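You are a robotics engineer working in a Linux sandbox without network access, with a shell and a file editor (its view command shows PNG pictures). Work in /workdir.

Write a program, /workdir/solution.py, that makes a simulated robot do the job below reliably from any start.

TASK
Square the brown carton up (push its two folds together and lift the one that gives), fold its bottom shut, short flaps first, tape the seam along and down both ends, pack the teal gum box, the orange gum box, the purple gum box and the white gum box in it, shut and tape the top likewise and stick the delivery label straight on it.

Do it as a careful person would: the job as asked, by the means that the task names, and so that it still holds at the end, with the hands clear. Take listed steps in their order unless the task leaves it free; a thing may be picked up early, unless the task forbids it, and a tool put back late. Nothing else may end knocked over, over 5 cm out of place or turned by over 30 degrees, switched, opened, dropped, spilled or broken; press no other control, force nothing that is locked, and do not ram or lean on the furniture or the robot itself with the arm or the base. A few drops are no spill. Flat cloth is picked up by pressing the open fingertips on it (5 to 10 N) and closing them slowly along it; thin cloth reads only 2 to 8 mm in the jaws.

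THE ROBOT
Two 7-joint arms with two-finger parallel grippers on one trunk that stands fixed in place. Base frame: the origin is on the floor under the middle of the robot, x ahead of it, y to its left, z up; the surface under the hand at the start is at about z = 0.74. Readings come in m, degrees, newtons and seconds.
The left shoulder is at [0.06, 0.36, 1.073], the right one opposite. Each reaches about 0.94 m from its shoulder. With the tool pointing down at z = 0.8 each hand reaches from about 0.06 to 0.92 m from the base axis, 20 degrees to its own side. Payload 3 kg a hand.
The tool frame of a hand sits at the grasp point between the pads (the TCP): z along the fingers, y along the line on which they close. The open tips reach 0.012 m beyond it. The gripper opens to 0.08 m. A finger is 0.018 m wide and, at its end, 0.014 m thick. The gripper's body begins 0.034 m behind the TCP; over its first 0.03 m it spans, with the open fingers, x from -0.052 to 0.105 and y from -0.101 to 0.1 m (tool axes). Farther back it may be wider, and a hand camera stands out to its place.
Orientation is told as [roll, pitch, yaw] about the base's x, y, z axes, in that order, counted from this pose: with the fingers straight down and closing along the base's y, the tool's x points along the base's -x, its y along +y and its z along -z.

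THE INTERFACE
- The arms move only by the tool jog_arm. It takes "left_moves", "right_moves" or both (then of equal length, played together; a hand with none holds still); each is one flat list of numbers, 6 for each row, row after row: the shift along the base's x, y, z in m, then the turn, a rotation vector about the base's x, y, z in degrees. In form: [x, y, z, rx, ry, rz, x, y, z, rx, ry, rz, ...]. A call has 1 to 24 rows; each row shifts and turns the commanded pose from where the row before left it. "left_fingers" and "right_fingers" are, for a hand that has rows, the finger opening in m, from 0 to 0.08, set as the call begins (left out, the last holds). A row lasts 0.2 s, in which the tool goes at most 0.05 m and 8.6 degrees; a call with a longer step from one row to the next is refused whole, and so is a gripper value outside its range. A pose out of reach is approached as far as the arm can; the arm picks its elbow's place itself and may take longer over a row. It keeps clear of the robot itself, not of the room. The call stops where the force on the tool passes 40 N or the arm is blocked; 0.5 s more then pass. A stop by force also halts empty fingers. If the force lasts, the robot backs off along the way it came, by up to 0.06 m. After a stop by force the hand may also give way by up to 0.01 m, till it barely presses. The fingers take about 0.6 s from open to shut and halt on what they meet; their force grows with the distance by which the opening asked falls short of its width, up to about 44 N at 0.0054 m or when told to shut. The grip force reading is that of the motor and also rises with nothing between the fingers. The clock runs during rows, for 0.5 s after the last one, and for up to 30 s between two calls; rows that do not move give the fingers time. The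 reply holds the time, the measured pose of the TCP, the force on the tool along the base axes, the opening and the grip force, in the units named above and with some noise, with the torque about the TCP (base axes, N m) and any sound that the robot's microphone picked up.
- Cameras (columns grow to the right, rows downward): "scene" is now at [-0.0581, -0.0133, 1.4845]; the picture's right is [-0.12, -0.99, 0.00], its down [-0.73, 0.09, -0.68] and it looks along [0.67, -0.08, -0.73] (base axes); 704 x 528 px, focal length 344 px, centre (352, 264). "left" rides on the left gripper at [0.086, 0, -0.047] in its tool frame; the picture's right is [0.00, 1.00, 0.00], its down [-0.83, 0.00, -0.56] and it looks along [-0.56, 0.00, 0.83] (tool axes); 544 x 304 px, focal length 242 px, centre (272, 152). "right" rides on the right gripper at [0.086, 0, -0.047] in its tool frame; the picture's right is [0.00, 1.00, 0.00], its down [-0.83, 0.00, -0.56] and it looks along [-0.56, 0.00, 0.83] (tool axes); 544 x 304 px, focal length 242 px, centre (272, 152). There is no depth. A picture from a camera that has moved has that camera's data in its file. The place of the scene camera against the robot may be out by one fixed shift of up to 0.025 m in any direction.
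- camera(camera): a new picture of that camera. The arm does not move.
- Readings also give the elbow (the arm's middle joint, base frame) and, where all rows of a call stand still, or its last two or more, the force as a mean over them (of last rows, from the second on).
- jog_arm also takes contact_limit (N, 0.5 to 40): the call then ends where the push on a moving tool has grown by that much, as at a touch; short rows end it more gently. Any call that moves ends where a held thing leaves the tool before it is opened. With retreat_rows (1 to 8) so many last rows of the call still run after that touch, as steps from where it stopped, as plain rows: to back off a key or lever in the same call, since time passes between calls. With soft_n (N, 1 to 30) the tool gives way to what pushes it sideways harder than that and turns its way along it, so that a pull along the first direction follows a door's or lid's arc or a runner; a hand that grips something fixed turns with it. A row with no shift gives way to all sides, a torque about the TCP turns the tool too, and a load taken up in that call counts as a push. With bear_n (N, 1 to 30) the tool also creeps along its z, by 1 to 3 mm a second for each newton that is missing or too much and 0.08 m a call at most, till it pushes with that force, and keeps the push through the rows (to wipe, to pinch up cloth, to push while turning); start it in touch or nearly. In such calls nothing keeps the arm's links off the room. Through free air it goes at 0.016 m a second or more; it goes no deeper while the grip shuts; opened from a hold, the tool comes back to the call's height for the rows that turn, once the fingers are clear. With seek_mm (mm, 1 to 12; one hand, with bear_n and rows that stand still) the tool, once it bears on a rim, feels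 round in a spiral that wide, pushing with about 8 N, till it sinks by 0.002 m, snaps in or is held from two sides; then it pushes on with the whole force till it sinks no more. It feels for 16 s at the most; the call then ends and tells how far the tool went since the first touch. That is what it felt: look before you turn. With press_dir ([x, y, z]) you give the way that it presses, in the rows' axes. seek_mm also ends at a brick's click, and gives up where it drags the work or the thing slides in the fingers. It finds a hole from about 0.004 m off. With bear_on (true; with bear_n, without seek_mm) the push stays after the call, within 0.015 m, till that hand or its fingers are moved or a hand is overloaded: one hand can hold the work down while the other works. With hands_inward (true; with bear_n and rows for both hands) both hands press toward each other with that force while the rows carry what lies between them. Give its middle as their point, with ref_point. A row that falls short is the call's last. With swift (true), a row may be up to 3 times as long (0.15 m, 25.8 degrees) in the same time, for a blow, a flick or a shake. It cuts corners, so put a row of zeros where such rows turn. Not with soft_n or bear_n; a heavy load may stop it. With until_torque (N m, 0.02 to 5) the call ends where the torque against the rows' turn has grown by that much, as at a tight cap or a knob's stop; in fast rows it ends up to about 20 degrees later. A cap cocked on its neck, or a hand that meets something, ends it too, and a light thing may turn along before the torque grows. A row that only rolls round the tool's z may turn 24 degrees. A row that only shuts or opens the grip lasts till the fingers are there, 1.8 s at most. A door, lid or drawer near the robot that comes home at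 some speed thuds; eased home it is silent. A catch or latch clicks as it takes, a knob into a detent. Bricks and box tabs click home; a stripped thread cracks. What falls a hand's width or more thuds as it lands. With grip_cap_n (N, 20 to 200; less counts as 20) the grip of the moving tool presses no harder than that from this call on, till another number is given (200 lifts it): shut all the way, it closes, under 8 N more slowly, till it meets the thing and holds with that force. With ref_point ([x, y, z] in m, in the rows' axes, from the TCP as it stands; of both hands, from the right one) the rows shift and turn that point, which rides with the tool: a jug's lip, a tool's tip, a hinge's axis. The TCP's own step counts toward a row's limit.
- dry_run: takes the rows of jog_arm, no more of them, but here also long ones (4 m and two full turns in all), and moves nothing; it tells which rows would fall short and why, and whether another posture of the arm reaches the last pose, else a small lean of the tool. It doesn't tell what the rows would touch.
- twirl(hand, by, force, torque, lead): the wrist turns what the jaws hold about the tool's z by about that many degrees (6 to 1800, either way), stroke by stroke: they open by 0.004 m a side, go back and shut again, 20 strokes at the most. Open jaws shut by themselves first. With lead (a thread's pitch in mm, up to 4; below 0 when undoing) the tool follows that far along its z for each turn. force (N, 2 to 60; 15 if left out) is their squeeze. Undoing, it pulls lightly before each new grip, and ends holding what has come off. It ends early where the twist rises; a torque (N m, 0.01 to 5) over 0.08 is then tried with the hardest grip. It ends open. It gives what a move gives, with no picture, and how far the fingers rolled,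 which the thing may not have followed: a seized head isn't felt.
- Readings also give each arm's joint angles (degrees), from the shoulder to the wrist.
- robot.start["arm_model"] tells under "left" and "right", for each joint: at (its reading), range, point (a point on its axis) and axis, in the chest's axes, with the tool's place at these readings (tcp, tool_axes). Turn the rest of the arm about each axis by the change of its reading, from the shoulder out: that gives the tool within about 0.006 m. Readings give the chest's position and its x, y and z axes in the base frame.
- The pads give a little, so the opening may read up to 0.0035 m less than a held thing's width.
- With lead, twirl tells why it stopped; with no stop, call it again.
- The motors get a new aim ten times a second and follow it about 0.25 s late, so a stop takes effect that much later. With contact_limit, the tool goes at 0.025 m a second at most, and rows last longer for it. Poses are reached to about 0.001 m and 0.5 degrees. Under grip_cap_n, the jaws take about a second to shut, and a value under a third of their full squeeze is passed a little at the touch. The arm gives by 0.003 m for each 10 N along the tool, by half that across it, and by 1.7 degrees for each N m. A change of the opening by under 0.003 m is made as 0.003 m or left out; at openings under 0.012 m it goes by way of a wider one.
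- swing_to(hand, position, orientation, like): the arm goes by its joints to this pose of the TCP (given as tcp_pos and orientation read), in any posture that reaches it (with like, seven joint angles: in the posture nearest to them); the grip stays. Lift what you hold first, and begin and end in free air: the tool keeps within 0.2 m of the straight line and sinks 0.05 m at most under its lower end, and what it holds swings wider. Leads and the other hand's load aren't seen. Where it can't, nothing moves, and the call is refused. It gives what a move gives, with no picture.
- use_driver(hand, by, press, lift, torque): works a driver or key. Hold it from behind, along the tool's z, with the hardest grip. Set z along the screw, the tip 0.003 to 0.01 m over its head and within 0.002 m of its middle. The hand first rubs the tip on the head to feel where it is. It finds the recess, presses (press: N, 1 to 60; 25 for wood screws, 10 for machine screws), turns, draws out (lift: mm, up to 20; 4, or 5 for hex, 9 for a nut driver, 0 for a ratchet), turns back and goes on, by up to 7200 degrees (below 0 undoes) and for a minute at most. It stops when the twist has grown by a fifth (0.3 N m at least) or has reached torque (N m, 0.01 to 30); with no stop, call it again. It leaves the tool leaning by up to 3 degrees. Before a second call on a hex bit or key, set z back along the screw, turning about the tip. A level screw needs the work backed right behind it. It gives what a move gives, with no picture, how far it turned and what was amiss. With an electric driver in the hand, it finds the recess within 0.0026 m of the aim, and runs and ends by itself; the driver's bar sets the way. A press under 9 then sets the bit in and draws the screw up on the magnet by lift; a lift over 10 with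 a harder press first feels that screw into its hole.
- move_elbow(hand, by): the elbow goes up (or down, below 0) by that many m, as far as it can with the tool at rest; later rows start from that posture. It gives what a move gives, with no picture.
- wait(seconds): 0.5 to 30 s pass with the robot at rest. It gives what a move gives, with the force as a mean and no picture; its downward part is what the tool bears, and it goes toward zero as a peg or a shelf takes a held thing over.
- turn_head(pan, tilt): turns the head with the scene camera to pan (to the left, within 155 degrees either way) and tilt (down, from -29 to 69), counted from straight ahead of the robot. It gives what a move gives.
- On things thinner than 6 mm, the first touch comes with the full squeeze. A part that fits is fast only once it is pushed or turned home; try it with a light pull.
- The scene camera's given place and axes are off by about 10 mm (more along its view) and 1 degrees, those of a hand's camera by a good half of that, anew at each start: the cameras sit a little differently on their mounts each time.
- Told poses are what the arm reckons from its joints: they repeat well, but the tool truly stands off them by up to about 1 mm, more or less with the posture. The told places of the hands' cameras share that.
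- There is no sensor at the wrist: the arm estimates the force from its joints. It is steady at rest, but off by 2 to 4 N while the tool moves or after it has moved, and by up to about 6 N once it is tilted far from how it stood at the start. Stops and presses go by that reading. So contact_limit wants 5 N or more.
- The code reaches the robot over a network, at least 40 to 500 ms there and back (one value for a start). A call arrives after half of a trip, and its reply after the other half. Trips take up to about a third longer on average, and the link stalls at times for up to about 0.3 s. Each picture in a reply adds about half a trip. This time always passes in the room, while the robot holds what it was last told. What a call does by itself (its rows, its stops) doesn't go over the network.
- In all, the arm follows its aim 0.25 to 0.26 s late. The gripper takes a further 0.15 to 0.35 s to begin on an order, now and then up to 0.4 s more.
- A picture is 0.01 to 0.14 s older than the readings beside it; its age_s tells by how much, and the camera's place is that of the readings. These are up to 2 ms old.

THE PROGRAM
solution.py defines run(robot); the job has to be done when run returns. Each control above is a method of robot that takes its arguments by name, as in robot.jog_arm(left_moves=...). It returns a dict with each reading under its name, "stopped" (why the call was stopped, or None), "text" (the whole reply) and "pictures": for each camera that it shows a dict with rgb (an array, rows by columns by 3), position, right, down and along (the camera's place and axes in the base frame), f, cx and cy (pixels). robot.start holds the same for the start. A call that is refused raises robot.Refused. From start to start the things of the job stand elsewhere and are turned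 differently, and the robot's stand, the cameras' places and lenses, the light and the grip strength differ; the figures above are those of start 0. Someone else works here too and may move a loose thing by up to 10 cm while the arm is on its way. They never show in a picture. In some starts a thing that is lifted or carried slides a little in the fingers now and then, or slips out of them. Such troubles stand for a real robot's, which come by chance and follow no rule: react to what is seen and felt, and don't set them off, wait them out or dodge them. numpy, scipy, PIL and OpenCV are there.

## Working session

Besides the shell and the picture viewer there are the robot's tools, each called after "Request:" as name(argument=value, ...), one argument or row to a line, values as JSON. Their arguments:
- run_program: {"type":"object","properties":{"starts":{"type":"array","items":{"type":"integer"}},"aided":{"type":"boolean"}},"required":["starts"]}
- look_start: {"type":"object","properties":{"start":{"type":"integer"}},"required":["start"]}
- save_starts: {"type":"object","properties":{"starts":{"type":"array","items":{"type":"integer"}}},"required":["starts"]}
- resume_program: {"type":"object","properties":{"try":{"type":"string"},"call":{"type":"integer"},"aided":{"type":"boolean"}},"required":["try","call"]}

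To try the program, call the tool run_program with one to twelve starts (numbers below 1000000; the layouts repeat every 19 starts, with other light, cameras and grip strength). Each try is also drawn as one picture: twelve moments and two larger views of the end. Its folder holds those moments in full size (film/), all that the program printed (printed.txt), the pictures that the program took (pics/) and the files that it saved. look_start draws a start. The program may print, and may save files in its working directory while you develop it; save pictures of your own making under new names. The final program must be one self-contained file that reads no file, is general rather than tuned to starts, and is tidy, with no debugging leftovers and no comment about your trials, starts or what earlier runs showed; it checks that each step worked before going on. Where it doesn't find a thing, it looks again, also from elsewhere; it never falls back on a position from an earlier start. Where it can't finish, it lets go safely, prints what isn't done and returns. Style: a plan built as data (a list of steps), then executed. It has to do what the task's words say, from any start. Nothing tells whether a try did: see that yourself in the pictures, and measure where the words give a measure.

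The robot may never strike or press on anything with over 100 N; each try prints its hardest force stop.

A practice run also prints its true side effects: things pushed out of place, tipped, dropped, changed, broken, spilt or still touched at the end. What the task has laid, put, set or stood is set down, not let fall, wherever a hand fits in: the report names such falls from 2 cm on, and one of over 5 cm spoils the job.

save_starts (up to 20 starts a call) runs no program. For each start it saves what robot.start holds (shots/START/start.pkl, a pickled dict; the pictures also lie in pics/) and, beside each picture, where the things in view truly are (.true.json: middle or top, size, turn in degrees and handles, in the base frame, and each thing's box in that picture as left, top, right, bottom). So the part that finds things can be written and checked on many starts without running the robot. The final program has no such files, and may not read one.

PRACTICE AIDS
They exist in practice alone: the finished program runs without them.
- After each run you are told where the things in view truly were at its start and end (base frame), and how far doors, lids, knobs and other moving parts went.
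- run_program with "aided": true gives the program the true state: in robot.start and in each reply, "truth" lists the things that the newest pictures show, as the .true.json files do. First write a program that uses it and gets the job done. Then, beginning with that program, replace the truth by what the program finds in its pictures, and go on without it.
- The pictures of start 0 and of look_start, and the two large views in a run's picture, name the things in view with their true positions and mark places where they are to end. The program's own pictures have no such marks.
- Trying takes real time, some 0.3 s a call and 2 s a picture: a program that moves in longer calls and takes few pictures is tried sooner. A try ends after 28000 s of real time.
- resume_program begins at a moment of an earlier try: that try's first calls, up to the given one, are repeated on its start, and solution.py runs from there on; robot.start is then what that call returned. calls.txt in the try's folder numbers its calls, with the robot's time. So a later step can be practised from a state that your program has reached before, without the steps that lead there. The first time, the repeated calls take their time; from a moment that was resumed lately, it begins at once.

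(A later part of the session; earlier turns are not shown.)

```bash
cd /workdir; cat src/p2_models.py
```

```text
# ---------------------------------------------------------------- the things of the job

HALF_LENGTH, HALF_WIDTH = 0.097, 0.0645     # to the middle of the carton's walls
BOARD, FLAP = 0.004, 0.0635
ON_LEGS, UPRIGHT = 0.1595, 0.098            # height of the upper long creases
BOX_RESTS = ((0.07, 0.045, 0.036), (0.07, 0.036, 0.045), (0.045, 0.036, 0.07))
GUN_ROLL, GUN_ROLLER = vec(0.081, 0.028, 0), vec(0.1865, -0.032, 0)     # from where the handle is gripped
GUN_MIDDLE, GUN_NOSE, GUN_SIZE = vec(0.045, 0.019, 0), vec(0.198, -0.032, 0), (0.307, 0.125, 0.058)
HANDLE = 0.023
LABEL_HEIGHT, LABEL_TAB, LABEL_PANEL = 0.075, 0.026, 0.054


def flat_carton():
    """The folded carton; x starts in the middle of the lower long wall and runs to the fold that gives."""
    lines = []
    for x0, x1, z0, z1, crease in ((-0.094, 0.028, 0.008, 0.012, 0.043), (0.032, 0.219, 0.012, 0.008, 0.047)):
        lines += [((x0, y, z0), (x1, y, z1)) for y in (crease, -crease, crease + FLAP, -crease - FLAP)]
    lines += [((x, -0.11, 0.006), (x, 0.11, 0.006)) for x in (-0.094, 0.22)]
    lines += [((x, s * 0.048, 0.01), (x, s * 0.108, 0.01)) for x in (0.028, 0.03, 0.032) for s in (1, -1)]
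    return Shape(lines=lines, spacing=0.012)


def ajar_carton(angle):
    """The carton lying as the flat one does, but with its short walls raised by an angle."""
    hinge, long = vec(-0.095, 0, BOARD), X * 0.19
    short, out = vec(cos(angle), 0, sin(angle)) * 0.125, vec(-sin(angle), 0, cos(angle)) * BOARD
    walls = ((hinge, long, 0.048), (hinge + short + Z * BOARD, long, 0.048),
             (hinge + out, short, 0.044), (hinge + long - out, short, 0.044))
    return Shape([panel(start - Y * (crease + FLAP), side, 2 * Y * (crease + FLAP)) for start, side, crease in walls],
                 spacing=0.012)


def carton(upper=(0, 0), lower=(0, 0), corner=88, tilt=np.eye(3)):
    """The opened carton, x along it. upper and lower tell how far the (short, long) flaps are folded in."""
    long, short = X * HALF_LENGTH, heading(corner) * HALF_WIDTH
    panels, lines = [], []
    for kind, (middle, half, crease) in enumerate(((long, short, 0.044), (short, long, 0.048))):
        for side in (1, -1):
            inward = unit(np.cross(Z, half))
            inward *= -np.sign(inward @ middle) * side
            panels.append(panel(side * middle - half - Z * crease, 2 * half, 2 * crease * Z))
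            lines += border(panels[-1])[1::2] * kind
            flap = half - unit(half) * 0.003
            for end, angles in ((Z, upper), (-Z, lower)):
                panels.append(panel(side * middle - flap + end * crease, 2 * flap,
                                    FLAP * (end * cos(angles[kind]) + inward * sin(angles[kind]))))
                hinge, one_side, tip, other_side = border(panels[-1])
                if angles[1] == 90:
                    lines += [hinge, one_side, other_side] * kind
                else:
                    lines += [one_side, tip, other_side] + [hinge] * (angles[kind] != 0)
    panels, lines = np.array(panels) @ tilt.T, np.array(lines) @ tilt.T
    lift = Z * (BOARD / 4 - lines[..., 2].min())
    panels[:, 0] += lift
    return Shape(panels, lines + lift, spacing=0.012)


def gum_box(size, base=0.0):
    sides = cuboid((-size[0] / 2, size[0] / 2), (-size[1] / 2, size[1] / 2), (base, base + size[2]))
    return Shape(sides[:1] if base else sides, spacing=0.005)


def tape_gun(upside_down):
    """The tape gun lying flat, x from its grip to its roll; upside down it shows its side plate."""
    if upside_down:
        plate = [vec(x, y, 0.056) for x, y in ((0.004, -0.015), (0.004, 0.041), (0.114, 0.041), (0.196, -0.03),
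                                               (0.187, -0.042), (0.141, -0.03), (0.004, -0.015))]
        lines = [*zip(plate, plate[1:]), *ring(*GUN_ROLL[:2], 0.053, 0.054)[2:10:2],
                 *border(panel((-0.106, -0.009, 0.034), vec(0.1, 0, 0.006), Y * 0.018))[::2]]
    else:
        lines = border(panel((-0.106, -0.0085, 0.043), X * 0.125, Y * 0.018))
        for middle, radius in ((GUN_ROLL, 0.054), (GUN_ROLL, 0.038), (GUN_ROLLER, 0.0115)):
            lines += ring(*middle[:2], 0.053, radius)[::2]
    return Shape(lines=np.multiply(lines, (1, -1 if upside_down else 1, 1)), spacing=0.006)


def label(height):
    return Shape([panel((-0.04, -0.025, height), X * 0.08, Y * 0.05)], spacing=0.004)


def patch(xs, ys, zs):
    """Points spread over a rectangle or block."""
    return corners(*(np.unique(np.linspace(*np.broadcast_to(span, 2), 7)) for span in (xs, ys, zs)))


def best_views(views, point, count=3):
    """The nearest of the views that show the surroundings of a point."""
    around = patch((-0.03, 0.03), (-0.03, 0.03), 0)[None] + point
    good = [view for view in views if view.sample(view.clear, around).mean() > 0.7]
    return sorted(good, key=lambda view: np.linalg.norm(view.eye - point))[:count]


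def refind_box(views, box):
    """The box, if the pictures show its edges about where it was last seen."""
    place, match = gum_box(box[1]).search(views, box[0], 0.015, 10, 0.005)
    return (place, box[1]) if match > 0.6 else None


def find_box(views, colour, skip):
    """Place and size of the gum box of this colour on the bench, or None."""
    for spot in [spot for spot in blobs(views, colour, 0.036, 0.045) if not skip(spot)][:4]:
        near, fits = best_views(views, spot + Z * 0.036), []
        for size in BOX_RESTS if near else ():
            place, match = gum_box(size).search(near, vec(*spot[:2], 0), 0.025, 90, 0.005)
            top = placed(patch((-0.4, 0.4), (-0.4, 0.4), 1) * size, place)
            if match > 0.52 and coverage(near, colour, top) > 0.3:
                fits.append((match, place, size))
        if fits:
            return max(fits, key=itemgetter(0))[1:]
    return None


def red_bars(views):
    """Middles and directions of the long red patches that single pictures show, the longest first."""
    bars = []
    for view in views:
        red = ndimage.binary_opening(view.sample(view.colours['red'], GRID + Z * 0.035) > 0.5, np.ones((3, 3)))
        patches, count = ndimage.label(red)
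        for cells in (GRID[patches == number + 1] for number in range(count)):
            spread, axes = np.linalg.eigh(np.cov(cells[:, :2].T))
            width, length = np.sqrt(12 * spread)
            if 0.05 < length < 0.18 and width < length / 2:
                bars.append((length, cells.mean(0), bearing(axes[:, 1])))
    return [bar[1:] for bar in sorted(bars, key=itemgetter(0), reverse=True)]


def fit_gun(views, near, upside_down, reach):
    """Match, place and side of the gun near a place; no match unless its handle and hub show red."""
    place, match = tape_gun(upside_down).search(views, near, reach, 10, 0.004)
    handle = patch((-0.05, -0.01), (-0.005, 0.005), 0.04)
    hub = patch((0.07, 0.09), (-0.058, -0.048) if upside_down else (0.02, 0.04), 0.053)
    red = min(coverage(views, 'red', placed(points, place)) for points in (handle, hub))
    return match * (red > 0.3), place, upside_down


def find_gun(views):
    """Place of the tape gun and whether it lies upside down, or None. Its red handle gives it away."""
    for middle, yaw in red_bars(views)[:4]:
        near = best_views([view for view in views if coverage([view], 'red', middle + Z * 0.035) > 0.5], middle)
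        fits = [fit_gun(near, vec(*(middle + heading(way) * 0.044)[:2], way), upside_down, 0.04)
                for way, upside_down in product((yaw, yaw + 180), (False, True)) if near]
        best = max(fits, key=itemgetter(0), default=(0,))
        if best[0] > 0.55:
            return best[1:]
    return None


def find_handle(views):
    """The middle of the gun's red handle and the direction to its head, however the gun stands or leans; or None."""
    cores = [np.float32(ndimage.distance_transform_edt(view.colours['red']) - 1).clip(0, 4) / 4 for view in views]

    def red_length(bars):
        """Over how many handle lengths, as the pictures show them, each bar lies on red."""
        middles, ways = bars[:, :3], bars[:, 3:] / np.linalg.norm(bars[:, 3:], axis=1, keepdims=True)
        points, total = middles[:, None] + ways[:, None] * np.linspace(-0.055, 0.055, 12)[:, None], 0
        for view, core in zip(views, cores):
            sight = middles - view.eye
            across = np.linalg.norm(np.cross(sight, ways), axis=1) / np.linalg.norm(sight, axis=1)
            total += across * view.sample(core, points).mean(1) ** 2
        return total

    space = np.vstack(GRID[::2, ::2] + Z * np.arange(0.012, 0.24, 0.008)[:, None, None, None])
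    redness = sum(view.sample(core, space) for view, core in zip(views, cores))
    spots = space.reshape(-1, 3)[np.argsort(redness, axis=None)[-400:]]
    ways = [heading(yaw) * cos(rise) + Z * sin(rise) for yaw in range(0, 360, 20) for rise in (0, 20, 40, 65)]
    bars = np.array([(*spot, *way * 0.06) for spot in spots for way in ways])
    bar = bars[red_length(bars).argmax()]
    fit = minimize(lambda bar: -red_length(bar[None])[0], bar, method='Nelder-Mead',
                   options=dict(initial_simplex=bar + np.vstack([np.zeros(6), np.eye(6) * 0.008])))
    if -fit.fun < 1.5:
        return None
    middle, way, roll = fit.x[:3], unit(fit.x[3:]), patch(*[(-0.035, 0.035)] * 3)
    return middle, max((way, -way), key=lambda way: coverage(views, 'tape', middle + way * 0.125 + roll))


def find_label(views):
    """Place of the label on its feeder, x pointing into the feeder, or None."""
    for spot in blobs(views, 'white', LABEL_HEIGHT, 0.05)[:6]:
        near = best_views(views, spot + Z * LABEL_HEIGHT)
        if near:
            place, match = label(LABEL_HEIGHT).search(near, vec(*spot[:2], 0), 0.025, 90, 0.005)
            beside = np.vstack([patch((0, 0.04), (s * 0.032, s * 0.05), LABEL_HEIGHT) for s in (1, -1)])
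            if match > 0.7 and coverage(near, 'dark', placed(beside, place)) > 0.7:
                return place
    return None


def standing_ground(views, loose_things, feeder):
    """Distance from each cell of the bench to the feeder, leaflet and devices; below zero within them."""
    seen, hits = np.zeros((2, *GRID.shape[:2]))
    for view in views:
        clear = view.clear.copy()
        for place, size in loose_things:
            outline = view.pixels(placed(corners((-0.55, 0.55), (-0.55, 0.55), (0, 1.05)) * size, place))
            cv2.fillConvexPoly(clear, cv2.convexHull(np.int32(outline)), 0)
        seen += view.sample(clear, GRID)
        hits += view.sample(view.colours['foreign'] * clear, GRID)
    taken = (hits > 0.7 * seen) & (seen > 0.5) & (GRID[..., 0] > 0.55)
    taken = ndimage.binary_opening(ndimage.binary_closing(taken, iterations=2), np.ones((7, 7)))
    local = unplaced(GRID, feeder)
    taken |= (abs(local[..., 0] - 0.04) < 0.055) & (abs(local[..., 1]) < 0.06)
    taken = ndimage.grey_closing(np.maximum.accumulate(taken, axis=0), (1, 30))
    return CELL * (ndimage.distance_transform_edt(~taken) - ndimage.distance_transform_edt(taken))
```

```bash
cd /workdir; cat src/p3_rig.py src/p6_plan.py
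```

```text
# ---------------------------------------------------------------- the arms

CAMERA = vec(0.086, 0, -0.047), frame(vec(-0.5619, 0, 0.8272), Y)
CRUISE = 0.3        # a height over the bench at which the hands clear everything
POSTURE = [25, -23, 0, 137, 14, 67, -15]


def each(make):
    """One value for each hand, made from its side: 1 for the left, -1 for the right."""
    return {hand: make(SIDE[hand]) for hand in HANDS}


def camera_pose(eye, target, yaw):
    """The pose in which the hand's camera looks from `eye` at `target`, with the fingers towards yaw."""
    along = target - eye
    axes = frame(along, np.cross(heading(yaw), along)) @ CAMERA[1].T
    return eye - axes @ CAMERA[0], axes


HOME = each(lambda side: camera_pose(vec(0.36, 0.2 * side, 1.16), vec(0.52, 0, 0.84), -35 * side))
ASIDE = each(lambda side: (vec(0.42, 0.52 * side, 1.1), down(0)))


def tilt_and_yaw(hand, axes):
    """Split the tool's axes into a tilt from straight down and a yaw within the wrist's range."""
    hinge = np.cross(-Z, axes[:, 2]) + 1e-9
    tilt = unit(hinge) * np.arctan2(np.linalg.norm(hinge), -axes[2, 2])
    middle = -60 * SIDE[hand]
    return tilt, middle + wrap(bearing(Rotation.from_rotvec(-tilt).apply(-axes[:, 0])) - middle)


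def flight(hand, start, goal, tip=np.zeros(3)):
    """A path on which the tool's point `tip` goes straight and the wrist stays within its range."""
    (tilt, yaw), (new_tilt, new_yaw) = tilt_and_yaw(hand, start[1]), tilt_and_yaw(hand, goal[1])
    here, there = start[0] + start[1] @ tip, goal[0] + goal[1] @ tip
    return [at(here + (there - here) * f,
               Rotation.from_rotvec(tilt + (new_tilt - tilt) * f).as_matrix() @ down(yaw + (new_yaw - yaw) * f), *tip)
            for f in np.arange(1, 7) / 6]


def within_reach(hand, pose):
    wrist = pose[0] - 0.21 * pose[1][:, 2] - vec(0.06, 0.36 * SIDE[hand], 1.073)     # from the shoulder
    return (np.linalg.norm(wrist) < 0.765 and np.hypot(*wrist[:2]) > 0.29
            and abs(tilt_and_yaw(hand, pose[1])[1] + 60 * SIDE[hand]) < 145)


class Rig:
    """The two arms with their cameras. `aim` holds the commanded pose of each hand."""

    def __init__(self, robot):
        self.robot, self.reading = robot, robot.start
        self.aim = {hand: self.pose(hand) for hand in HANDS}
        self.mounts = {hand: np.zeros(6) for hand in HANDS}
        self.moves = 0

    def pose(self, hand):
        turn = Rotation.from_euler('xyz', self.reading[hand + '_orientation'], degrees=True)
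        return vec(*self.reading[hand + '_tcp_pos']), turn.as_matrix() @ down(0)

    def opening(self, hand):
        return self.reading[hand + '_opening']

    def support(self, hand):
        return self.reading[hand + '_contact_force'][2]

    def torque(self, hand):
        return vec(*self.reading[hand + '_wrist_torque'])

    def holds(self, hand, width=None):
        if width is not None and abs(self.opening(hand) + 0.001 - width) > 0.005:
            return False
        return self.opening(hand) > 0.008 and self.reading[hand + '_grasp_force'] > 12

    def free_hands(self):
        return [hand for hand in HANDS if not self.holds(hand)]

    def move(self, paths, step=0.04, turn=7.5, jaws=None, rest=0, touch=None, jolts=2):
        """Take each hand to a pose, or through a list of poses. Tells whether a touch ended the move.

        A slow move that a jolt has stopped is taken up again; a lasting obstacle ends it.
        """
        legs = []
        for hand, path in paths.items():
            poses = [self.aim[hand]] + (path if isinstance(path, list) else [path])
            legs.append([np.r_[b[0] - a[0], Rotation.from_matrix(b[1] @ a[1].T).as_rotvec(degrees=True)]
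                         for a, b in zip(poses, poses[1:])])
        legs = np.array(legs)
        sizes = np.linalg.norm(legs.reshape(len(legs), -1, 2, 3), axis=3) / (step, turn)
        counts = np.ceil(sizes.max((0, 2))).clip(1).astype(int)
        rows = dict(zip(paths, np.pad(np.repeat(legs / counts[:, None], counts, axis=1), ((0, 0), (0, rest), (0, 0)))))
        total = counts.sum() + rest
        ways = {hand: stepped(self.aim[hand], rows.get(hand, np.zeros((total, 6)))) for hand in HANDS}
        options = {} if jaws is None else {hand + '_fingers': jaws for hand in paths}
        if touch:
            options['contact_limit'] = touch
        for first in range(0, total, 24):
            stop = self.play({hand: part[first:first + 24] for hand, part in rows.items()}, options)
            jolt = re.search(r'row (\d+).* passed its limit', stop)
            if touch and 'changed by as much' in stop:
                return True
            if jolt and jolts and step <= 0.02:
                remaining = {hand: way[first + int(jolt[1]) - 1:] for hand, way in ways.items()}
                return self.move(remaining, step, turn, rest=1, touch=touch, jolts=jolts - 1)
            if stop:
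                raise Trouble(stop)
        return False

    def play(self, rows, options):
        """Make one call of the arms; tells why it was stopped, if it was."""
        moves = {hand + '_moves': part.ravel().tolist() for hand, part in rows.items()}
        self.reading = self.robot.jog_arm(**moves, **options)
        self.moves += 1
        stop = self.reading['stopped'] or ''
        self.aim.update({hand: stepped(self.aim[hand], part)[-1] for hand, part in rows.items()})
        for hand in HANDS:
            if stop or hand + ' hand out of reach' in self.reading['text']:
                short = np.linalg.norm(self.aim[hand][0] - self.pose(hand)[0])
                self.aim[hand] = self.pose(hand)
                stop = stop or 'a pose is out of reach' * bool(short > 0.012)
        return stop

    def fly(self, goals, jaws=None, tip=np.zeros(3)):
        """Move briskly through free air."""
        paths = {hand: flight(hand, self.aim[hand], goal, tip) for hand, goal in goals.items()}
        self.move(paths, 0.049, 8.5, jaws, rest=1)
        self.aim.update({hand: self.pose(hand) for hand in goals})

    def hover(self, hand, pose, jaws=None):
        """Come to a pose from straight above, with the other hand out of the way."""
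        self.fly({hand: at_height(pose, CRUISE), OTHER[hand]: ASIDE[OTHER[hand]]}, jaws)
        self.move({hand: pose}, rest=1)

    def climb(self, hand):
        self.move({hand: at_height(self.aim[hand], CRUISE)})

    def rise(self, hands, height, step=0.04):
        self.move({hand: raised(self.aim[hand], height) for hand in hands}, step)

    def grip(self, hand, opening):
        self.move({hand: self.aim[hand]}, jaws=opening, rest=4)

    def dwell(self, seconds):
        self.reading = self.robot.wait(seconds=seconds)

    def feel(self, hand, pose, start, limit, sense, goal, stiffness, stride=0.004):
        """Advance along pose(x) in small steps until sense() has grown by `goal`; gives that x."""
        self.move({hand: pose(start)}, 0.01, rest=3)
        x, zero = start, sense()
        while sense() - zero < 0.88 * goal:
            x += np.clip((goal - sense() + zero) / stiffness, 0.001, stride)
            if x > limit:
                raise Trouble('the hand felt nothing where the carton should be')
            self.move({hand: pose(x)}, 0.004, rest=2)
        return x

    def press(self, hand, pose, start, limit, force, stride=0.004):
        """Lower a hand from `start` below the pose until it bears with this force; gives the depth."""
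        return self.feel(hand, lambda x: raised(pose, -x), start, limit, partial(self.support, hand),
                         force, 2800, stride)

    def slide(self, hand, path, force, jaws):
        """Press the fingertips on a thing at the first pose and draw it along the path."""
        self.hover(hand, raised(path[0], 0.05), jaws)
        depth = self.press(hand, path[0], -0.015, 0.015, force)
        self.move({hand: [raised(pose, -depth) for pose in path]}, 0.015, 5, rest=2)
        self.climb(hand)

    def go_home(self):
        """Bring the free hands to where they watch the carton, with the elbows up."""
        away = {hand: HOME[hand] for hand in self.free_hands()
                if np.linalg.norm(self.aim[hand][0] - HOME[hand][0]) > 0.005}
        if away:
            self.fly(away, jaws=0.08)
        for hand in away:
            if abs(np.subtract(self.reading[hand + '_joint angles'], POSTURE)).max() > 10:
                self.swing(hand, HOME[hand], POSTURE)

    def swing(self, hand, pose, posture):
        orientation = Rotation.from_matrix(pose[1] @ down(0).T).as_euler('xyz', degrees=True)
        self.reading = self.robot.swing_to(hand=hand, position=pose[0].tolist(), orientation=orientation.tolist(),
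                                           like=posture)
        self.moves += 1
        self.aim[hand] = self.pose(hand)

    def look(self, hand):
        picture = self.robot.camera(camera=hand)['pictures'][hand]
        return View(picture, hand, self.pose(hand), self.opening(hand), self.mounts[hand])

    def let_go(self):
        """Set down whatever is held, open the hands and draw them back and up."""
        for hand in HANDS:
            if self.holds(hand):
                self.move({hand: at_height(self.aim[hand], 0.02)}, 0.005, touch=8)
                self.grip(hand, min(0.08, self.opening(hand) + 0.012))
        low = [hand for hand in HANDS if self.aim[hand][0][2] < TABLE + CRUISE - 0.03]
        if len(low) == 2:
            apart = unit((self.aim['left'][0] - self.aim['right'][0]) * (1, 1, 0)) * 0.025
            self.move({hand: shifted(self.aim[hand], apart * SIDE[hand]) for hand in low}, 0.01)
        if low:
            self.move({hand: drawn_back(self.aim[hand], 0.03) for hand in low}, 0.01)
            self.move({hand: at_height(self.aim[hand], CRUISE) for hand in low}, 0.02)
        self.go_home()


# ---------------------------------------------------------------- the plan

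Step = namedtuple('Step', 'name act done vital', defaults=[True])     # no later step can do without a vital one


def reached(stage, *earlier):
    return lambda job: carton_is(job, stage, *earlier)


PLAN = [
    Step('find the things', survey, lambda job: job.ground is not None),
    Step('set the gum boxes aside', clear_bench, lambda job: not loose_boxes(job)),
    Step('draw the flat carton near', centre_flat, lambda job: carton_is(job, 'flat', place=OPENING_PLACE)),
    Step('square the carton up', square_up, reached('square', 'flat', *AJAR)),
    Step('stand it bottom up', stand_up, reached('standing', 'square')),
    Step('fold the short bottom flaps', fold_bottom_short, reached('short flaps in', 'standing')),
    Step('turn it lengthwise', turn_lengthwise, lambda job: carton_is(job, 'short flaps in', place=job.work)),
    Step('fold the long bottom flaps', fold_bottom_long, reached('bottom shut', 'short flaps in')),
    Step('tape the bottom', partial(tape_seam, height=ON_LEGS),
         lambda job: is_taped(job, ON_LEGS, 'bottom taped', 'bottom shut')),
    Step('put the tape gun back', recover_gun, lambda job: not job.gun_away, vital=False),
    Step('tip it on end', lambda job: tip_over(job, (0, 0.1115), (0, 0.099), 45, 0.04), reached('on end', 'bottom taped')),
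    Step('tip it on its bottom', lambda job: tip_over(job, (-0.028, 0.099), (0, 0.0785), 55, 0.025),
         reached('open', 'on end')),
    Step('spread the long top flaps', spread_flaps, reached('spread', 'open')),
    *[Step(f'pack the {colour} gum box', partial(pack, colour=colour), partial(is_packed, colour=colour))
      for colour in COLOURS],
    Step('fold the short top flaps', fold_top_short, reached('top short flaps in', 'spread')),
    Step('fold the long top flaps', fold_top_long, reached('top shut', 'top short flaps in')),
    Step('tape the top', partial(tape_seam, height=UPRIGHT), lambda job: is_taped(job, UPRIGHT, 'sealed', 'top shut')),
    Step('put the tape gun back', recover_gun, lambda job: not job.gun_away, vital=False),
    Step('make way to the label', make_way, lambda job: carton_is(job, 'sealed', place=label_station(job))),
    Step('stick the label on', stick_label, is_labelled),
]
ATTEMPTS = 6


def carry_out(job, step, troubles):
    """Do a step until its check passes; tells whether it has."""
    for attempt in range(ATTEMPTS + 1):
        try:
            if step.done(job):
                return True
            if attempt < ATTEMPTS:
                step.act(job)
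        except troubles as trouble:
            print(f'{step.name}: {trouble}')
            with suppress(*troubles):
                job.rig.let_go()
    return False


def run(robot):
    job, undone = Job(robot), []
    for number, step in enumerate(PLAN):
        if not carry_out(job, step, (Trouble, robot.Refused, ValueError)):
            undone.append(step.name)
            if step.vital:
                undone += [later.name for later in PLAN[number + 1:]]
                break
    print('Not done: ' + '; '.join(undone) if undone else 'The carton is packed, taped and labelled.')
```

```bash
cd /workdir; cat src/p4_job.py
```

```text
# ---------------------------------------------------------------- what is known of the bench

COLOURS = ('teal', 'orange', 'purple', 'white')
SLOTS = np.array([on_table(0.46, y) for y in (0.59, 0.49, 0.39, 0.29)] + [on_table(0.36, 0.26)])
OPENING_PLACE = vec(0.47, 0.0, -90)
AJAR = {f'{angle} degrees open': angle for angle in range(9, 72, 7)}
STAGES = {
    'flat': flat_carton(),
    **{name: ajar_carton(angle) for name, angle in AJAR.items()},
    'square': carton(tilt=rot(X, 90)),
    'standing': carton(),
    'short flaps in': carton((90, 0)),
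    'bottom shut': carton((90, 50)),
    'bottom taped': carton((90, 90)),
    'on end': carton((90, 90), tilt=rot(Y, 90)),
    'open': carton((0, 0), (90, 90), 93),
    'spread': carton((0, -55), (90, 90), 93),
    'top short flaps in': carton((58, -55), (90, 90), 93),
    'top shut': carton((88, 47), (90, 90), 93),
    'sealed': carton((90, 90), (90, 90), 93),
}
HALVES = {'left': on_table(0.63, 0.10), 'right': on_table(0.63, -0.28)}
# Each hand searches its half of the bench with the camera at (ahead, outwards, up) from the middle of that half,
# aimed at (ahead, outwards), and with the fingers turned inwards by an angle.
LOOKOUTS = (((-0.23, 0.04, 0.34), (0, 0), 0), ((-0.11, 0.02, 0.4), (0, 0), 0),
            ((-0.05, 0.22, 0.38), (0, 0), 90), ((0.01, 0.08, 0.38), (0, 0), 135),
            ((-0.13, 0.34, 0.4), (-0.1, 0.22), 70), ((-0.2, 0.36, 0.42), (-0.08, 0.36), 0),
            ((-0.27, 0.2, 0.4), (-0.17, 0.14), 10))


class Job:
    """The robot, and where the things were last seen."""

    def __init__(self, robot):
        self.rig = Rig(robot)
        self.stage, self.carton = 'flat', None
        self.boxes, self.packed, self.carried = {}, {}, None
        self.gun_home, self.gun_away = None, False
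        self.label = self.ground = None
        self.work = vec(0.53, 0.0, 5)
        self.views, self.viewed_at = [], None

    def scan(self):
        """Pictures of the bench from one lookout after the other; yields all that were taken so far."""
        views, hands = [], self.rig.free_hands()
        self.rig.go_home()
        for eye, target, yaw in LOOKOUTS:
            self.rig.fly({hand: camera_pose(*(HALVES[hand] + vec(1, SIDE[hand], 1) * p for p in (eye, (*target, 0))),
                                            -yaw * SIDE[hand]) for hand in hands})
            views = views + [self.rig.look(hand) for hand in hands]
            yield views

    def seek(self, what, find, views=()):
        """Find a thing in these pictures, or else in new ones from more and more places."""
        found = find(views) if views else None
        if found is None:
            found = next((found for found in map(find, self.scan()) if found is not None), None)
            self.rig.go_home()
        if found is None:
            raise Trouble(f'the {what} is not to be seen')
        return found

    def watch(self):
        """The pictures of the free hands from their home poses; new ones if anything has moved since."""
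        self.rig.go_home()
        if self.viewed_at != self.rig.moves:
            self.views, self.viewed_at = [self.rig.look(hand) for hand in self.rig.free_hands()], self.rig.moves
        return self.views

    def sight(self, *stages):
        """Find the carton, and tell which of these stages it is at."""
        self.stage, self.carton = self.seek('carton', partial(find_carton, stages, self.carton), self.watch())
        return self.stage

    def room_at(self, points):
        cells = (points - GRID[0, 0])[:, :2] / CELL
        return ndimage.map_coordinates(self.ground, cells.T, order=1, mode='nearest')

    def other_boxes(self, colour=None):
        return [box for name, box in self.boxes.items() if name != colour]

    def obstacles(self, but=None):
        """Places and sizes of the loose things that a hand has to stay clear of."""
        things = self.other_boxes(but) + [(self.label, (0.08, 0.05, LABEL_HEIGHT))]
        if self.stage != 'flat':
            things.append((self.carton, 2 * abs(STAGES[self.stage].points).max(0) * (1, 1, 0.5) + BOARD))
        return things

    def seek_box(self, colour, views=()):
        def taken(spot):
            return (self.ground is not None and self.room_at(spot[None])[0] < -0.03
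                    or any(np.hypot(*(spot - place)[:2]) < 0.03 for place, _ in self.other_boxes(colour)))

        self.boxes[colour] = self.seek(colour + ' gum box', partial(find_box, colour=colour, skip=taken), views)

    def check_box(self, colour, hand):
        """Make sure that the hand's camera shows the box where it should be; if not, search for it."""
        found = refind_box([self.rig.look(hand)], self.boxes[colour])
        if found is None:
            self.rig.climb(hand)
            self.seek_box(colour)
            raise Trouble(f'the {colour} gum box was not where it should be')
        self.boxes[colour] = found


def find_carton(stages, expected, views):
    """The stage and place that fit best, searched ever farther from the expected place."""
    fits = []
    for area, enough in (((expected, 0.024, 10, 0.008), 0.42), ((expected, 0.12, 20, 0.012), 0.38),
                         ((vec(0.55, 0, 0), 0.24, 180, 0.012), 0.35)):
        fits += [(stage, *STAGES[stage].search(views[-4:], *area)) for stage in stages]
        stage, place, match = max(fits, key=itemgetter(2))
        if match > (0.35 if stage == 'flat' else enough):
            return stage, place
    return None


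def find_flat_carton(views):
    place, match = STAGES['flat'].search(views[-4:], vec(0.62, -0.12, 0), 0.24, 180, 0.012)
    return place if match > 0.36 else None


def survey(job):
    rig = job.rig
    views = next(views for views in job.scan() if len(views) == 8)
    rig.mounts = calibrate(views)
    job.carton = job.seek('carton', find_flat_carton, views[:4])
    job.gun_home, _ = job.seek('tape gun', find_gun, views)
    job.label = job.seek('label', find_label, views)
    for colour in COLOURS:
        job.seek_box(colour, views)
    job.work[0] = np.clip(job.label[0] - 0.235, 0.515, 0.53)
    gun = vec(*placed(GUN_MIDDLE, job.gun_home)[:2], job.gun_home[2]), GUN_SIZE
    job.ground = standing_ground(views, [gun, *job.boxes.values()], job.label)


# ---------------------------------------------------------------- taking and setting down

HAND = np.vstack([patch((-0.02, 0.02), (-0.1, 0.1), -0.034), patch((-0.052, -0.03), (-0.016, 0.016), -0.046),
                  patch((0.075, 0.107), (-0.016, 0.016), -0.05), patch((-0.045, 0.045), (-0.1, 0.1), -0.1)])
FINGER = np.vstack([patch((-0.009, 0.009), (0, 0.014), 0.012), patch((-0.01, 0.01), (0, 0.026), -0.022)])


def room_around(job, points, things):
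    """How far these points stay from the things and from all that stands at the back of the bench."""
    apart, above = job.room_at(points), points[:, 2] - TABLE - 0.08
    gaps = [np.where(apart > 0, np.maximum(apart, above), (above + 2.5 * apart) / 2)]
    for place, size in things:
        gaps.append((abs(unplaced(points, place)) - np.multiply(size, (0.5, 0.5, 1))).max(1))
    return np.min(gaps)


def clearance(job, pose, opening, things):
    finger = FINGER + Y * opening / 2
    return room_around(job, np.vstack([HAND, finger, finger * (1, -1, 1)]) @ pose[1].T + pose[0], things)


def roomiest(job, strokes, things):
    """The hand and the stroke of its fingertips that leave the most room."""
    options = []
    for hand, stroke in product(HANDS, strokes):
        if all(within_reach(hand, pose) for pose in stroke) and stroke[-1][0][0] > 0.38:
            start, end = (clearance(job, pose, 0.012, things) for pose in stroke)
            options.append((3 * min(start, 0.01) + min(end, 0.1) + 0.01 * SIDE[hand] * stroke[0][0][1], hand, stroke))
    if not options:
        raise Trouble('no hand can get at the thing')
    return max(options, key=itemgetter(0))[1:]


def draw_out(job, place, size, things, ways=range(90, 271, 45)):
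    """Slide a thing that leaves the hand no room into the open, pressing on the trailing part of its top."""
    strokes = []
    for way in ways:
        behind = 1 / max(abs(heading(way - place[2])[:2]) / np.multiply(size[:2], 0.5)) - 0.01
        pose = at(placed(Z * size[2], place) - heading(way) * behind, lean(heading(way), 25), x=-0.009)
        strokes.append([pose, shifted(pose, heading(way) * 0.08)])
    job.rig.slide(*roomiest(job, strokes, things), 7, 0.012)


def descend_and_grip(rig, hand, pose, width=None):
    """Grip a thing of this width; if none is given, whatever lies where the fingers come down."""
    rig.move({hand: raised(pose, 0.06)})
    if rig.move({hand: pose}, 0.005, touch=12) and width:
        raise Trouble('the fingers met something on the way down')
    rig.grip(hand, 0.0)
    if not rig.holds(hand, width):
        rig.grip(hand, 0.08 if rig.holds(hand) else 0.012)
        raise Trouble('the grip is not as wide as it should be')


def set_down(rig, hand, pose, width, opening):
    rig.move({hand: raised(pose, 0.03)}, 0.03)
    if not rig.holds(hand, width):
        raise Trouble('the load has left the fingers')
    rig.move({hand: pose}, 0.005, touch=10)
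    rig.grip(hand, opening)


# ---------------------------------------------------------------- gum boxes

Grasp = namedtuple('Grasp', 'cost room hand pose width slot')
BOX_LENGTH, BOX_WIDTH, BOX_HEIGHT = BOX_RESTS[0]


def gape(width):
    return min(0.08, width + 0.022)


def grasps(job, colour):
    """The ways to take a box and set it on a free slot, each with a cost that is lower the safer it is.

    A box that stands on a narrow side is tipped on the way, so that it comes to lie flat.
    """
    (place, size), things = job.boxes[colour], job.obstacles(colour)
    free = [slot for slot in SLOTS
            if all(np.hypot(*(slot - other)[:2]) > 0.085 for other, _ in job.other_boxes(colour))]
    ways = product(range(4), (0, 15, 25), (0,)) if size == BOX_RESTS[0] else product((1, 3), (-30,), (60,))
    for (quarter, tilt, tipping), hand in product(ways, HANDS):
        width = size[1 - quarter % 2]
        pose = placed(Z * (size[2] - 0.001), place), lean(-heading(place[2] + 90 * quarter), tilt)
        ends = [(slot + Z * BOX_HEIGHT, lean(out, tilt + tipping)) for slot in free for out in (Y * SIDE[hand], X)]
        end = next((end for end in ends if within_reach(hand, end) and within_reach(hand, raised(end, 0.13))
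                    and clearance(job, end, gape(width), things) > 0.003), None)
        if end and within_reach(hand, pose) and within_reach(hand, raised(pose, 0.13)):
            room = min(clearance(job, pose, gape(width), things), 0.012)
            cost = (-1000 * room + abs(tilt) / 15 + 3 * (width > 0.06) + (hand == 'right')
                    + abs(tilt_and_yaw(hand, pose[1])[1] + 30 * SIDE[hand]) / 90)
            yield Grasp(cost, room, hand, pose, width, end)


def best_grasp(job, colour):
    return min(grasps(job, colour), key=itemgetter(0), default=Grasp(np.inf, 0, *[None] * 4))


def pick_box(job, colour, hand, pose, width):
    """Look at a box again from just above it, and grip it."""
    before = job.boxes[colour][0]
    job.rig.hover(hand, drawn_back(pose, 0.13), gape(width))
    job.check_box(colour, hand)
    now = job.boxes[colour][0]
    pose = turned(pose, on_table(*before[:2]), rot(Z, now[2] - before[2]), on_table(*now[:2]))
    descend_and_grip(job.rig, hand, pose, width)


def in_slot(job, colour):
    place, size = job.boxes[colour]
    return size == BOX_RESTS[0] and np.hypot(*(SLOTS[:, :2] - place[:2]).T).min() < 0.03


def park(job, colour):
    """Set a box on a slot or, if the hand has no room at it, draw it out first."""
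    rig, (place, size), grasp = job.rig, job.boxes[colour], best_grasp(job, colour)
    if grasp.room < 0.006:
        draw_out(job, place, size, job.obstacles(colour))
        job.seek_box(colour)
        return
    hand, height = grasp.hand, 0.1 if job.stage == 'flat' else 0.19
    pick_box(job, colour, hand, grasp.pose, grasp.width)
    rig.rise([hand], height)
    rig.fly({hand: raised(grasp.slot, height)})
    turn = bearing(grasp.slot[1][:, 1]) - bearing(grasp.pose[1][:, 1]) + 90 * (size[0] != BOX_LENGTH)
    job.boxes[colour] = vec(*grasp.slot[0][:2], place[2] + turn), BOX_RESTS[0]
    try:
        set_down(rig, hand, grasp.slot, grasp.width, gape(grasp.width))
    finally:
        rig.move({hand: drawn_back(grasp.slot, 0.13)}, rest=1)
        job.check_box(colour, hand)
    rig.climb(hand)


def loose_boxes(job):
    return [colour for colour in job.boxes if not in_slot(job, colour)]


def clear_bench(job):
    """Set the boxes aside, the easiest first."""
    for _ in range(2 * len(COLOURS)):
        if loose_boxes(job):
            park(job, min(loose_boxes(job), key=lambda colour: best_grasp(job, colour).cost))


def lower_stack(job):
    """The end of the carton that holds fewer boxes, and the height of its top."""
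    count, end = min((list(job.packed.values()).count(end), end) for end in (-1, 1))
    return end, 2 * BOARD + count * BOX_HEIGHT


def pack(job, colour):
    """Carry a box in from the side and lay it on the lower of the two stacks in the carton."""
    rig = job.rig
    clear_bench(job)
    middle, along, across = bearings(job.carton)
    end, level = lower_stack(job)
    place, _ = job.boxes[colour]
    pick_box(job, colour, 'left', (placed(Z * (BOX_HEIGHT + 0.002), place), down(wrap(place[2] + 45, 180) - 45)), BOX_WIDTH)
    job.carried = colour
    pose = middle + along * end * 0.04 + Z * max(0.0665, level + BOX_HEIGHT + 0.002), frame(-Z, -along * end)
    over = at_height(pose, 0.21)
    rig.rise(['left'], 0.1)
    rig.fly({'left': shifted(over, across * 0.2)})
    rig.move({'left': over}, rest=1)
    set_down(rig, 'left', pose, BOX_WIDTH, BOX_WIDTH + 0.008)
    rig.climb('left')


def find_inside(job, colour, views):
    """The end of the carton at which the pictures show this box in it, or None."""
    for spot in blobs(views, colour, lower_stack(job)[1] + BOX_HEIGHT, BOX_WIDTH):
        along, across, _ = unplaced(spot, job.carton)
        if abs(along) < 0.08 and abs(across) < 0.055:
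            return 1 if along > 0 else -1
    return None


def is_packed(job, colour):
    job.sight('spread')
    if colour != job.carried:
        return False
    end = find_inside(job, colour, job.views)
    if end is None:
        middle = on_table(*job.carton[:2])
        job.rig.fly({'right': ASIDE['right'], 'left': camera_pose(middle + Z * 0.36, middle, job.carton[2])})
        end = find_inside(job, colour, [job.rig.look('left')])
    if end is None:
        job.seek_box(colour)
    else:
        job.packed[colour] = end
        del job.boxes[colour]
    job.carried = None
    return end is not None
```

```bash
cd /workdir; sed -n 1,300p src/p5_steps.py
```

```text
# ---------------------------------------------------------------- moving the carton

def carton_is(job, stage, *earlier, place=None):
    """Whether the carton is at this stage rather than at an earlier one, and near a place if one is given."""
    return job.sight(stage, *earlier) == stage and (place is None or close_to(job.carton, place, 0.02, 6))


def drag(job, spot, twist, goal):
    """Press the open fingers on a spot of the carton and slide it to `goal`."""
    start = job.carton
    change = vec(*(goal - start)[:2], wrap(goal[2] - start[2]))
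    twist += 180 * (abs(wrap(start[2] + change[2] / 2 + twist - 58)) > 90)
    places = [start + change * (f, f, max(0, 2 * f - 1)) for f in np.arange(13) / 12]
    job.rig.slide('right', [at(placed(spot, place), down(place[2] + twist)) for place in places], 12, 0.08)
    job.carton = goal


def centre_flat(job):
    drag(job, vec(0.0625, 0, 0.009), 90, OPENING_PLACE)


def square_up(job):
    """Squeeze the two folds together, lift the right one and lead it past the upright, as the creases spring back."""
    rig = job.rig
    middle, along, _ = bearings(job.carton)
    start = max(2, AJAR.get(job.stage, 0) - 7)

    def left(x, z, tilt=32):
        return at(middle + along * x + Z * z, lean(-along, tilt), x=-0.009)

    def right(angle, bite, out=0.0, up=0.0):
        """The right fingertips `bite` within the arc that the fold runs on."""
        fold = along * (0.093 + out) + Z * (0.0046 + up) + (0.125 - bite) * (along * cos(angle) + Z * sin(angle))
        return at(middle + fold, lean(along, 15), x=-0.009)

    def both(angles, out=0.0, up=0.0):
        knots = (40, 50, 60, 70)
        return {'left': [left(-0.089 - out, np.interp(angle, knots, (0.0054, 0.0078, 0.0096, 0.011)) + up,
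                              np.interp(angle, knots, (12, 20, 27, 32))) for angle in angles],
                'right': [right(angle, np.interp(angle, (40, 50), (0.003, 0.002)), out - 0.001, up) for angle in angles]}

    rig.fly({hand: path[0] for hand, path in both([start], 0.021, 0.145).items()}, 0.05)
    if job.stage in AJAR:       # press its top down to a known height, at which the stiff creases keep it
        rig.move({'right': [right(start + 12, 0, -0.02, 0.03), right(start + 12, 0, -0.02), right(start, 0, -0.02, 0.002),
                            right(start, 0, -0.02, 0.03)]}, 0.008)
    rig.move(both([start], 0.021, 0.033))
    rig.move(both([start], 0.021), 0.005)
    rig.move(both([start]), 0.004)
    for angles, step in (((8, 14, 20), 0.005), ((30, 40, 50, 60, 70), 0.008)):
        if start < angles[-1]:
            rig.move(both([angle for angle in angles if angle > start]), step)
    rig.move({'right': [right(76, 0.004), right(82, 0.007)]}, 0.008)
    if rig.support('right') < 7:
        rig.move({'right': [right(angle, 0) for angle in (70, 55, 40)]}, 0.008)
        raise Trouble('the fold has slipped off the fingertips')
    rig.move({'left': [left(-0.102, 0.016), left(-0.125, 0.06), left(-0.22, 0.1)]}, 0.02)
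    rig.move({'right': [right(angle, np.interp(angle, (90, 130), (0.006, 0.002)))
                        for angle in (90, 100, 110, 120, 128, 134)]}, 0.008, rest=2)
    rig.dwell(6)
    rig.move({'right': [right(angle, 0.002) for angle in range(130, 85, -10)]}, 0.008, rest=2)
    rig.move({'right': right(90, -0.05)}, 0.01)
    rig.move({'left': left(-0.22, 0.25), 'right': right(90, -0.12)})


def roll_over(rig, axis, half, start, goal, yaw, tilt, first=0, lift=0.0, roll=90):
    """Hug two opposite walls at the point `start`, roll the carton about axis and set that point at `goal`.

    The wrists lean out by `tilt`, with the cameras on the inner side for a roll and else on the outer side.
    """
    squeeze, camera = -0.004, -1 if roll else 1

    def hands(gap, done, height=0.0):
        turn = rot(Z, yaw * done) @ rot(axis, roll * done - first)
        return each(lambda side: turned(
            at(start + axis * side * (half + gap), lean(axis * side * camera, tilt * camera), x=-0.009 * camera),
            start, turn, start + (goal - start) * done + Z * height))

    rig.fly(hands(0.04, 0, 0.12), 0.04)
    rig.move(hands(0.025, 0), 0.02)
    rig.move(hands(squeeze, 0), 0.005, rest=2)
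    swing = [hands(squeeze, f, 0.015 + lift * sin(180 * f)) for f in np.arange(13) / 12]
    rig.move({hand: [poses[hand] for poses in swing] for hand in HANDS}, 0.02, 8)
    rig.move(hands(squeeze, 1), 0.005, rest=2)
    rig.move(hands(0.026, 1), 0.01)
    rig.move(hands(0.046, 1, 0.1))
    back = rot(rot(Z, yaw) @ axis, first - roll)
    rig.move({hand: (point + Z * 0.04, back @ axes) for hand, (point, axes) in rig.aim.items()})


def stand_up(job):
    """Roll the squared carton onto its top flaps, so that its bottom is up."""
    middle, along, _ = bearings(job.carton)
    yaw = wrap(OPENING_PLACE[2] - job.carton[2])
    job.carton = OPENING_PLACE
    roll_over(job.rig, -along, 0.099, middle + Z * 0.0665, on_table(*OPENING_PLACE[:2]) + Z * 0.1115, yaw, 60, 35, 0.03)


def turn_lengthwise(job):
    """Carry the carton by a long flap to the work place, with its seam pointing away from the robot."""
    rig = job.rig
    start = vec(*job.carton[:2], wrap(job.carton[2] - 45, 180) + 45)

    def pose(place, height=0.0):
        return placed(vec(0, HALF_WIDTH, ON_LEGS + 0.045 + height), place), frame(-Z, heading(place[2]))

    rig.fly({'left': pose(start, 0.08), 'right': ASIDE['right']}, 0.04)
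    rig.move({'left': pose(start)}, 0.01)
    rig.grip('left', 0.0)
    job.carton = job.work
    rig.move({'left': pose(start, 0.02)}, 0.01)
    rig.move({'left': flight('left', pose(start, 0.02), pose(job.work, 0.02))})
    rig.move({'left': pose(job.work)}, 0.006, rest=2)
    rig.grip('left', 0.04)
    rig.rise(['left'], 0.08)


def tip_over(job, grip, goal, first, lift):
    """Roll the carton away from the robot onto the work place; grip and goal are (ahead, up) from its middle."""
    start = vec(*job.carton[:2], wrap(job.carton[2], 180))
    job.carton = job.work
    roll_over(job.rig, heading(start[2] + 90), 0.0665, placed(vec(grip[0], 0, grip[1]), start),
              placed(vec(goal[0], 0, goal[1]), job.work), job.work[2] - start[2], 64, first, lift)


def centre_carton(job, height):
    """Hug the upright carton by the walls that face the arms and bring it back to the work place."""
    for _ in range(2):
        if not close_to(job.carton, job.work, 0.025, 7):
            grip, yaw = Z * (height - 0.03), wrap(job.carton[2], 180)
            start = placed(grip, job.carton)
            if abs(yaw) > 50:
                job.carton, axis, half = vec(0.5, 0, 40 * np.sign(yaw)), heading(yaw) * np.sign(yaw), 0.099
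            else:
                job.carton, axis, half = job.work, heading(yaw + 90), 0.0665
            roll_over(job.rig, axis, half, start, placed(grip, job.carton), job.carton[2] - yaw, 15, roll=0)
            job.sight(job.stage)


# ---------------------------------------------------------------- flaps

def flap_point(place, out, reach, crease, angle, radius, off):
    """A point `radius` from the crease of a flap that is folded in by `angle`, and `off` outside it."""
    return (on_table(*place[:2]) + out * reach + Z * crease + radius * (Z * cos(angle) - out * sin(angle))
            + off * (out * cos(angle) + Z * sin(angle)))


def fold_short(job, height, ends, cameras, sway, angle):
    """Push both short flaps in with the inner fingers and hold them there, so that they stay down."""
    rig = job.rig

    def pose(side, angle, gap=0.0):
        out, camera = ends * side, cameras[side]
        tilt = np.interp(angle, (135, 153), (12, 0))
        axes = rot(np.cross(camera, Z), sway) @ frame(-Z * cos(tilt) - out * sin(tilt), camera)
        radius = np.interp(angle, (15, 75, 90, 153), (0.045, 0.038, 0.024, 0.03))
        point = flap_point(job.carton, out, HALF_LENGTH + gap, height - BOARD, angle, radius, 0.002)
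        return at(point, axes, y=-np.sign(axes[:, 1] @ out) * (0.054 if angle < 78 else 0.04))

    angles = [*range(0, angle - 4, 15), angle]
    rig.fly(each(lambda side: raised(pose(side, 0, 0.025), 0.06)), 0.08)
    rig.move(each(lambda side: pose(side, 0, 0.025)), 0.015)
    rig.move(each(lambda side: [pose(side, a) for a in angles]), 0.008, rest=2)
    rig.dwell(7)
    rig.move(each(lambda side: [pose(side, a) for a in angles[-2:4:-1]]), 0.006)
    rig.move(each(lambda side: raised(pose(side, 60), 0.03)), 0.01)
    rig.rise(HANDS, 0.07)


def fold_bottom_short(job):
    left_end = heading(wrap(job.carton[2] - 90, 180) + 90)
    near_side = np.cross(Z, left_end)
    fold_short(job, ON_LEGS, left_end, {1: near_side, -1: near_side}, 14, 153)


def fold_top_short(job):
    _, along, across = bearings(job.carton)
    fold_short(job, UPRIGHT, along, {1: across, -1: -across}, 0, 106)


def long_flap_pose(place, height, side, angle, gap=0.0):
    """A hand that bears from outside on the long flap on its side, which is folded in by `angle`."""
    out = heading(place[2] + 90) * side
    tilt = np.interp(angle, (-75, 0), (65, 40))
    radius = np.interp(angle, (15, 45, 60, 75), (0.045, 0.042, 0.03, 0.028))
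    point = flap_point(place, out, HALF_WIDTH + gap, height, angle, radius, 0.002)
    return at(point, lean(out, tilt), x=-0.009 if angle < 90 - tilt else 0.009)


def release_long(rig, pose):
    rig.dwell(7)
    rig.move(each(lambda side: [pose(side, 75), pose(side, 60), pose(side, 40, 0.01)]), 0.008)
    rig.rise(HANDS, 0.1)


def fold_bottom_long(job):
    rig, pose = job.rig, partial(long_flap_pose, job.carton, ON_LEGS)
    rig.fly(each(lambda side: raised(pose(side, 0, 0.04), 0.09)), 0.05)
    rig.move(each(lambda side: pose(side, 0, 0.02)), 0.015)
    rig.move(each(lambda side: [pose(side, angle) for angle in (*range(0, 80, 15), 92)]), 0.008, rest=2)
    release_long(rig, pose)


def fold_top_long(job):
    """The left hand holds the short flaps down until the right long flap lies on them, then folds its own."""
    rig, pose = job.rig, partial(long_flap_pose, job.carton, UPRIGHT)
    middle, _, across = bearings(job.carton)
    hold = at(middle + across * 0.04 + Z * UPRIGHT, lean(across, 5))
    angles = (*range(-75, 80, 15), 96)
    rig.fly({'right': raised(pose(-1, -75, 0.05), 0.12)}, 0.06)
    rig.fly({'left': raised(hold, 0.1)}, 0.08)
    rig.move({'left': raised(hold, 0.045), 'right': pose(-1, -75, 0.05)}, 0.02)
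    rig.move({'right': pose(-1, -75)}, 0.015)
    rig.move({'left': raised(hold, -0.006)}, 0.008, rest=2)
    rig.move({'right': [pose(-1, angle) for angle in angles]}, 0.008, rest=2)
    rig.move({'left': raised(hold, 0.1)})
    rig.fly({'left': raised(pose(1, -75, 0.05), 0.12)}, 0.06)
    rig.move({'left': [pose(1, -75, 0.05), pose(1, -75)]}, 0.02)
    rig.move({'left': [pose(1, angle) for angle in angles]}, 0.008, rest=2)
    release_long(rig, pose)


def spread_flaps(job):
    """Bend the long flaps outwards, to make room for the hand."""
    rig = job.rig

    def pose(side, angle, gap=0.0):
        out = heading(job.carton[2] + 90) * side
        return at(flap_point(job.carton, out, HALF_WIDTH, UPRIGHT, -angle, 0.045, -0.002 - gap), lean(out, 22), x=0.009)

    rig.fly(each(lambda side: raised(pose(side, 0, 0.016), 0.07)), 0.05)
    rig.move(each(lambda side: pose(side, 0, 0.016)), 0.015)
    rig.move(each(lambda side: [pose(side, angle) for angle in (*range(0, 95, 15), 100)]), 0.008, rest=2)
    rig.dwell(5)
    rig.move(each(lambda side: [pose(side, angle) for angle in (80, 60, 40)]), 0.01)
    rig.rise(HANDS, 0.1)


# ---------------------------------------------------------------- tape

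GRIP = 0.012                                        # along the gun, as near to its head as the fingers fit
ROLLER = (GUN_ROLLER - X * GRIP) * (-1, 1, 1)       # in the frame of the hand that holds the gun
TURNING_PLACE = vec(0.51, -0.25, -60)


def gun_grasp(place, grip=GRIP, turn=0):
    return placed(vec(grip, 0, GUN_SIZE[2] / 2), place), down(place[2] + turn)


def gun_from_above(job, place, upside_down=False, turn=0):
    """The exact place of the gun, or None if it does not lie about there and that way up."""
    job.rig.fly({'right': at_height(gun_grasp(place, 0.12 if turn else 0, turn), CRUISE), 'left': HOME['left']}, 0.06)
    match, place, _ = fit_gun([job.rig.look('right')], place, upside_down, 0.02)
    return place if match > 0.6 else None


def turn_gun_over(rig):
    """Pass the gun to the left hand, which takes it from its other side and lays it down."""
    giver = vec(0.55, -0.3, TABLE + 0.32), frame(Y, Z)
    taker = giver[0] - Z * 0.025, frame(-Y, Z)
    rig.rise(['right'], 0.2)
    rig.fly({'right': giver})
    rig.fly({'left': drawn_back(taker, 0.08)}, 0.06)
    rig.move({'left': taker}, 0.01, rest=1)
    rig.grip('left', 0.0)
    if not rig.holds('left', HANDLE):
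        raise Trouble('the left hand has not got the gun')
    rig.grip('right', 0.06)
    rig.move({'right': drawn_back(giver, 0.1)}, 0.02)
    rig.fly({'right': (vec(0.4, -0.62, 1.12), down(0))})
    rig.fly({'left': raised(gun_grasp(TURNING_PLACE, 0), 0.2)})
    set_down(rig, 'left', gun_grasp(TURNING_PLACE, 0), HANDLE, 0.06)
    rig.climb('left')


def carry_gun(job, place, pose, goal):
    """Carry the gun low if its way is clear, and else over everything."""
    outline = (placed(patch((-0.11, 0.2), (-0.08, 0.08), 0), place) - pose[0]) @ pose[1]
    low_way = flight('right', raised(pose, 0.05), raised(goal, 0.05))[:-1]
    room = min(room_around(job, outline @ axes.T + point, job.obstacles()) for point, axes in low_way)
    height = 0.05 if room > 0 else 0.27
    job.rig.move({'right': raised(pose, height)}, 0.03)
    job.rig.fly({'right': raised(goal, height)})
    set_down(job.rig, 'right', goal, HANDLE, 0.06)
    job.rig.climb('right')


def shift_gun(job, place, upside_down):
    """Bring the gun a step nearer to lying in its place, the right side up."""
    goal, grip = (TURNING_PLACE, -0.025) if upside_down else (job.gun_home, GRIP)
    turns = [turn for turn in (0, 180)
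             if all(within_reach('right', gun_grasp(spot, grip, turn)) for spot in (place, goal))
             and clearance(job, gun_grasp(place, grip, turn), 0.06, job.obstacles()) > 0.006]
    if not turns:
        roll = placed(GUN_ROLL * (1, -1 if upside_down else 1, 1), place)
        way = bearing(on_table(0.5, -0.35) - roll)
        draw_out(job, vec(*roll[:2], 0), (0.03, 0.03, GUN_SIZE[2]), job.obstacles(), (way - 30, way, way + 30))
        return
    place = gun_from_above(job, place, upside_down, turns[0])
    if place is not None:
        pose = raised(gun_grasp(place, grip, turns[0]), -0.004 * upside_down)
```

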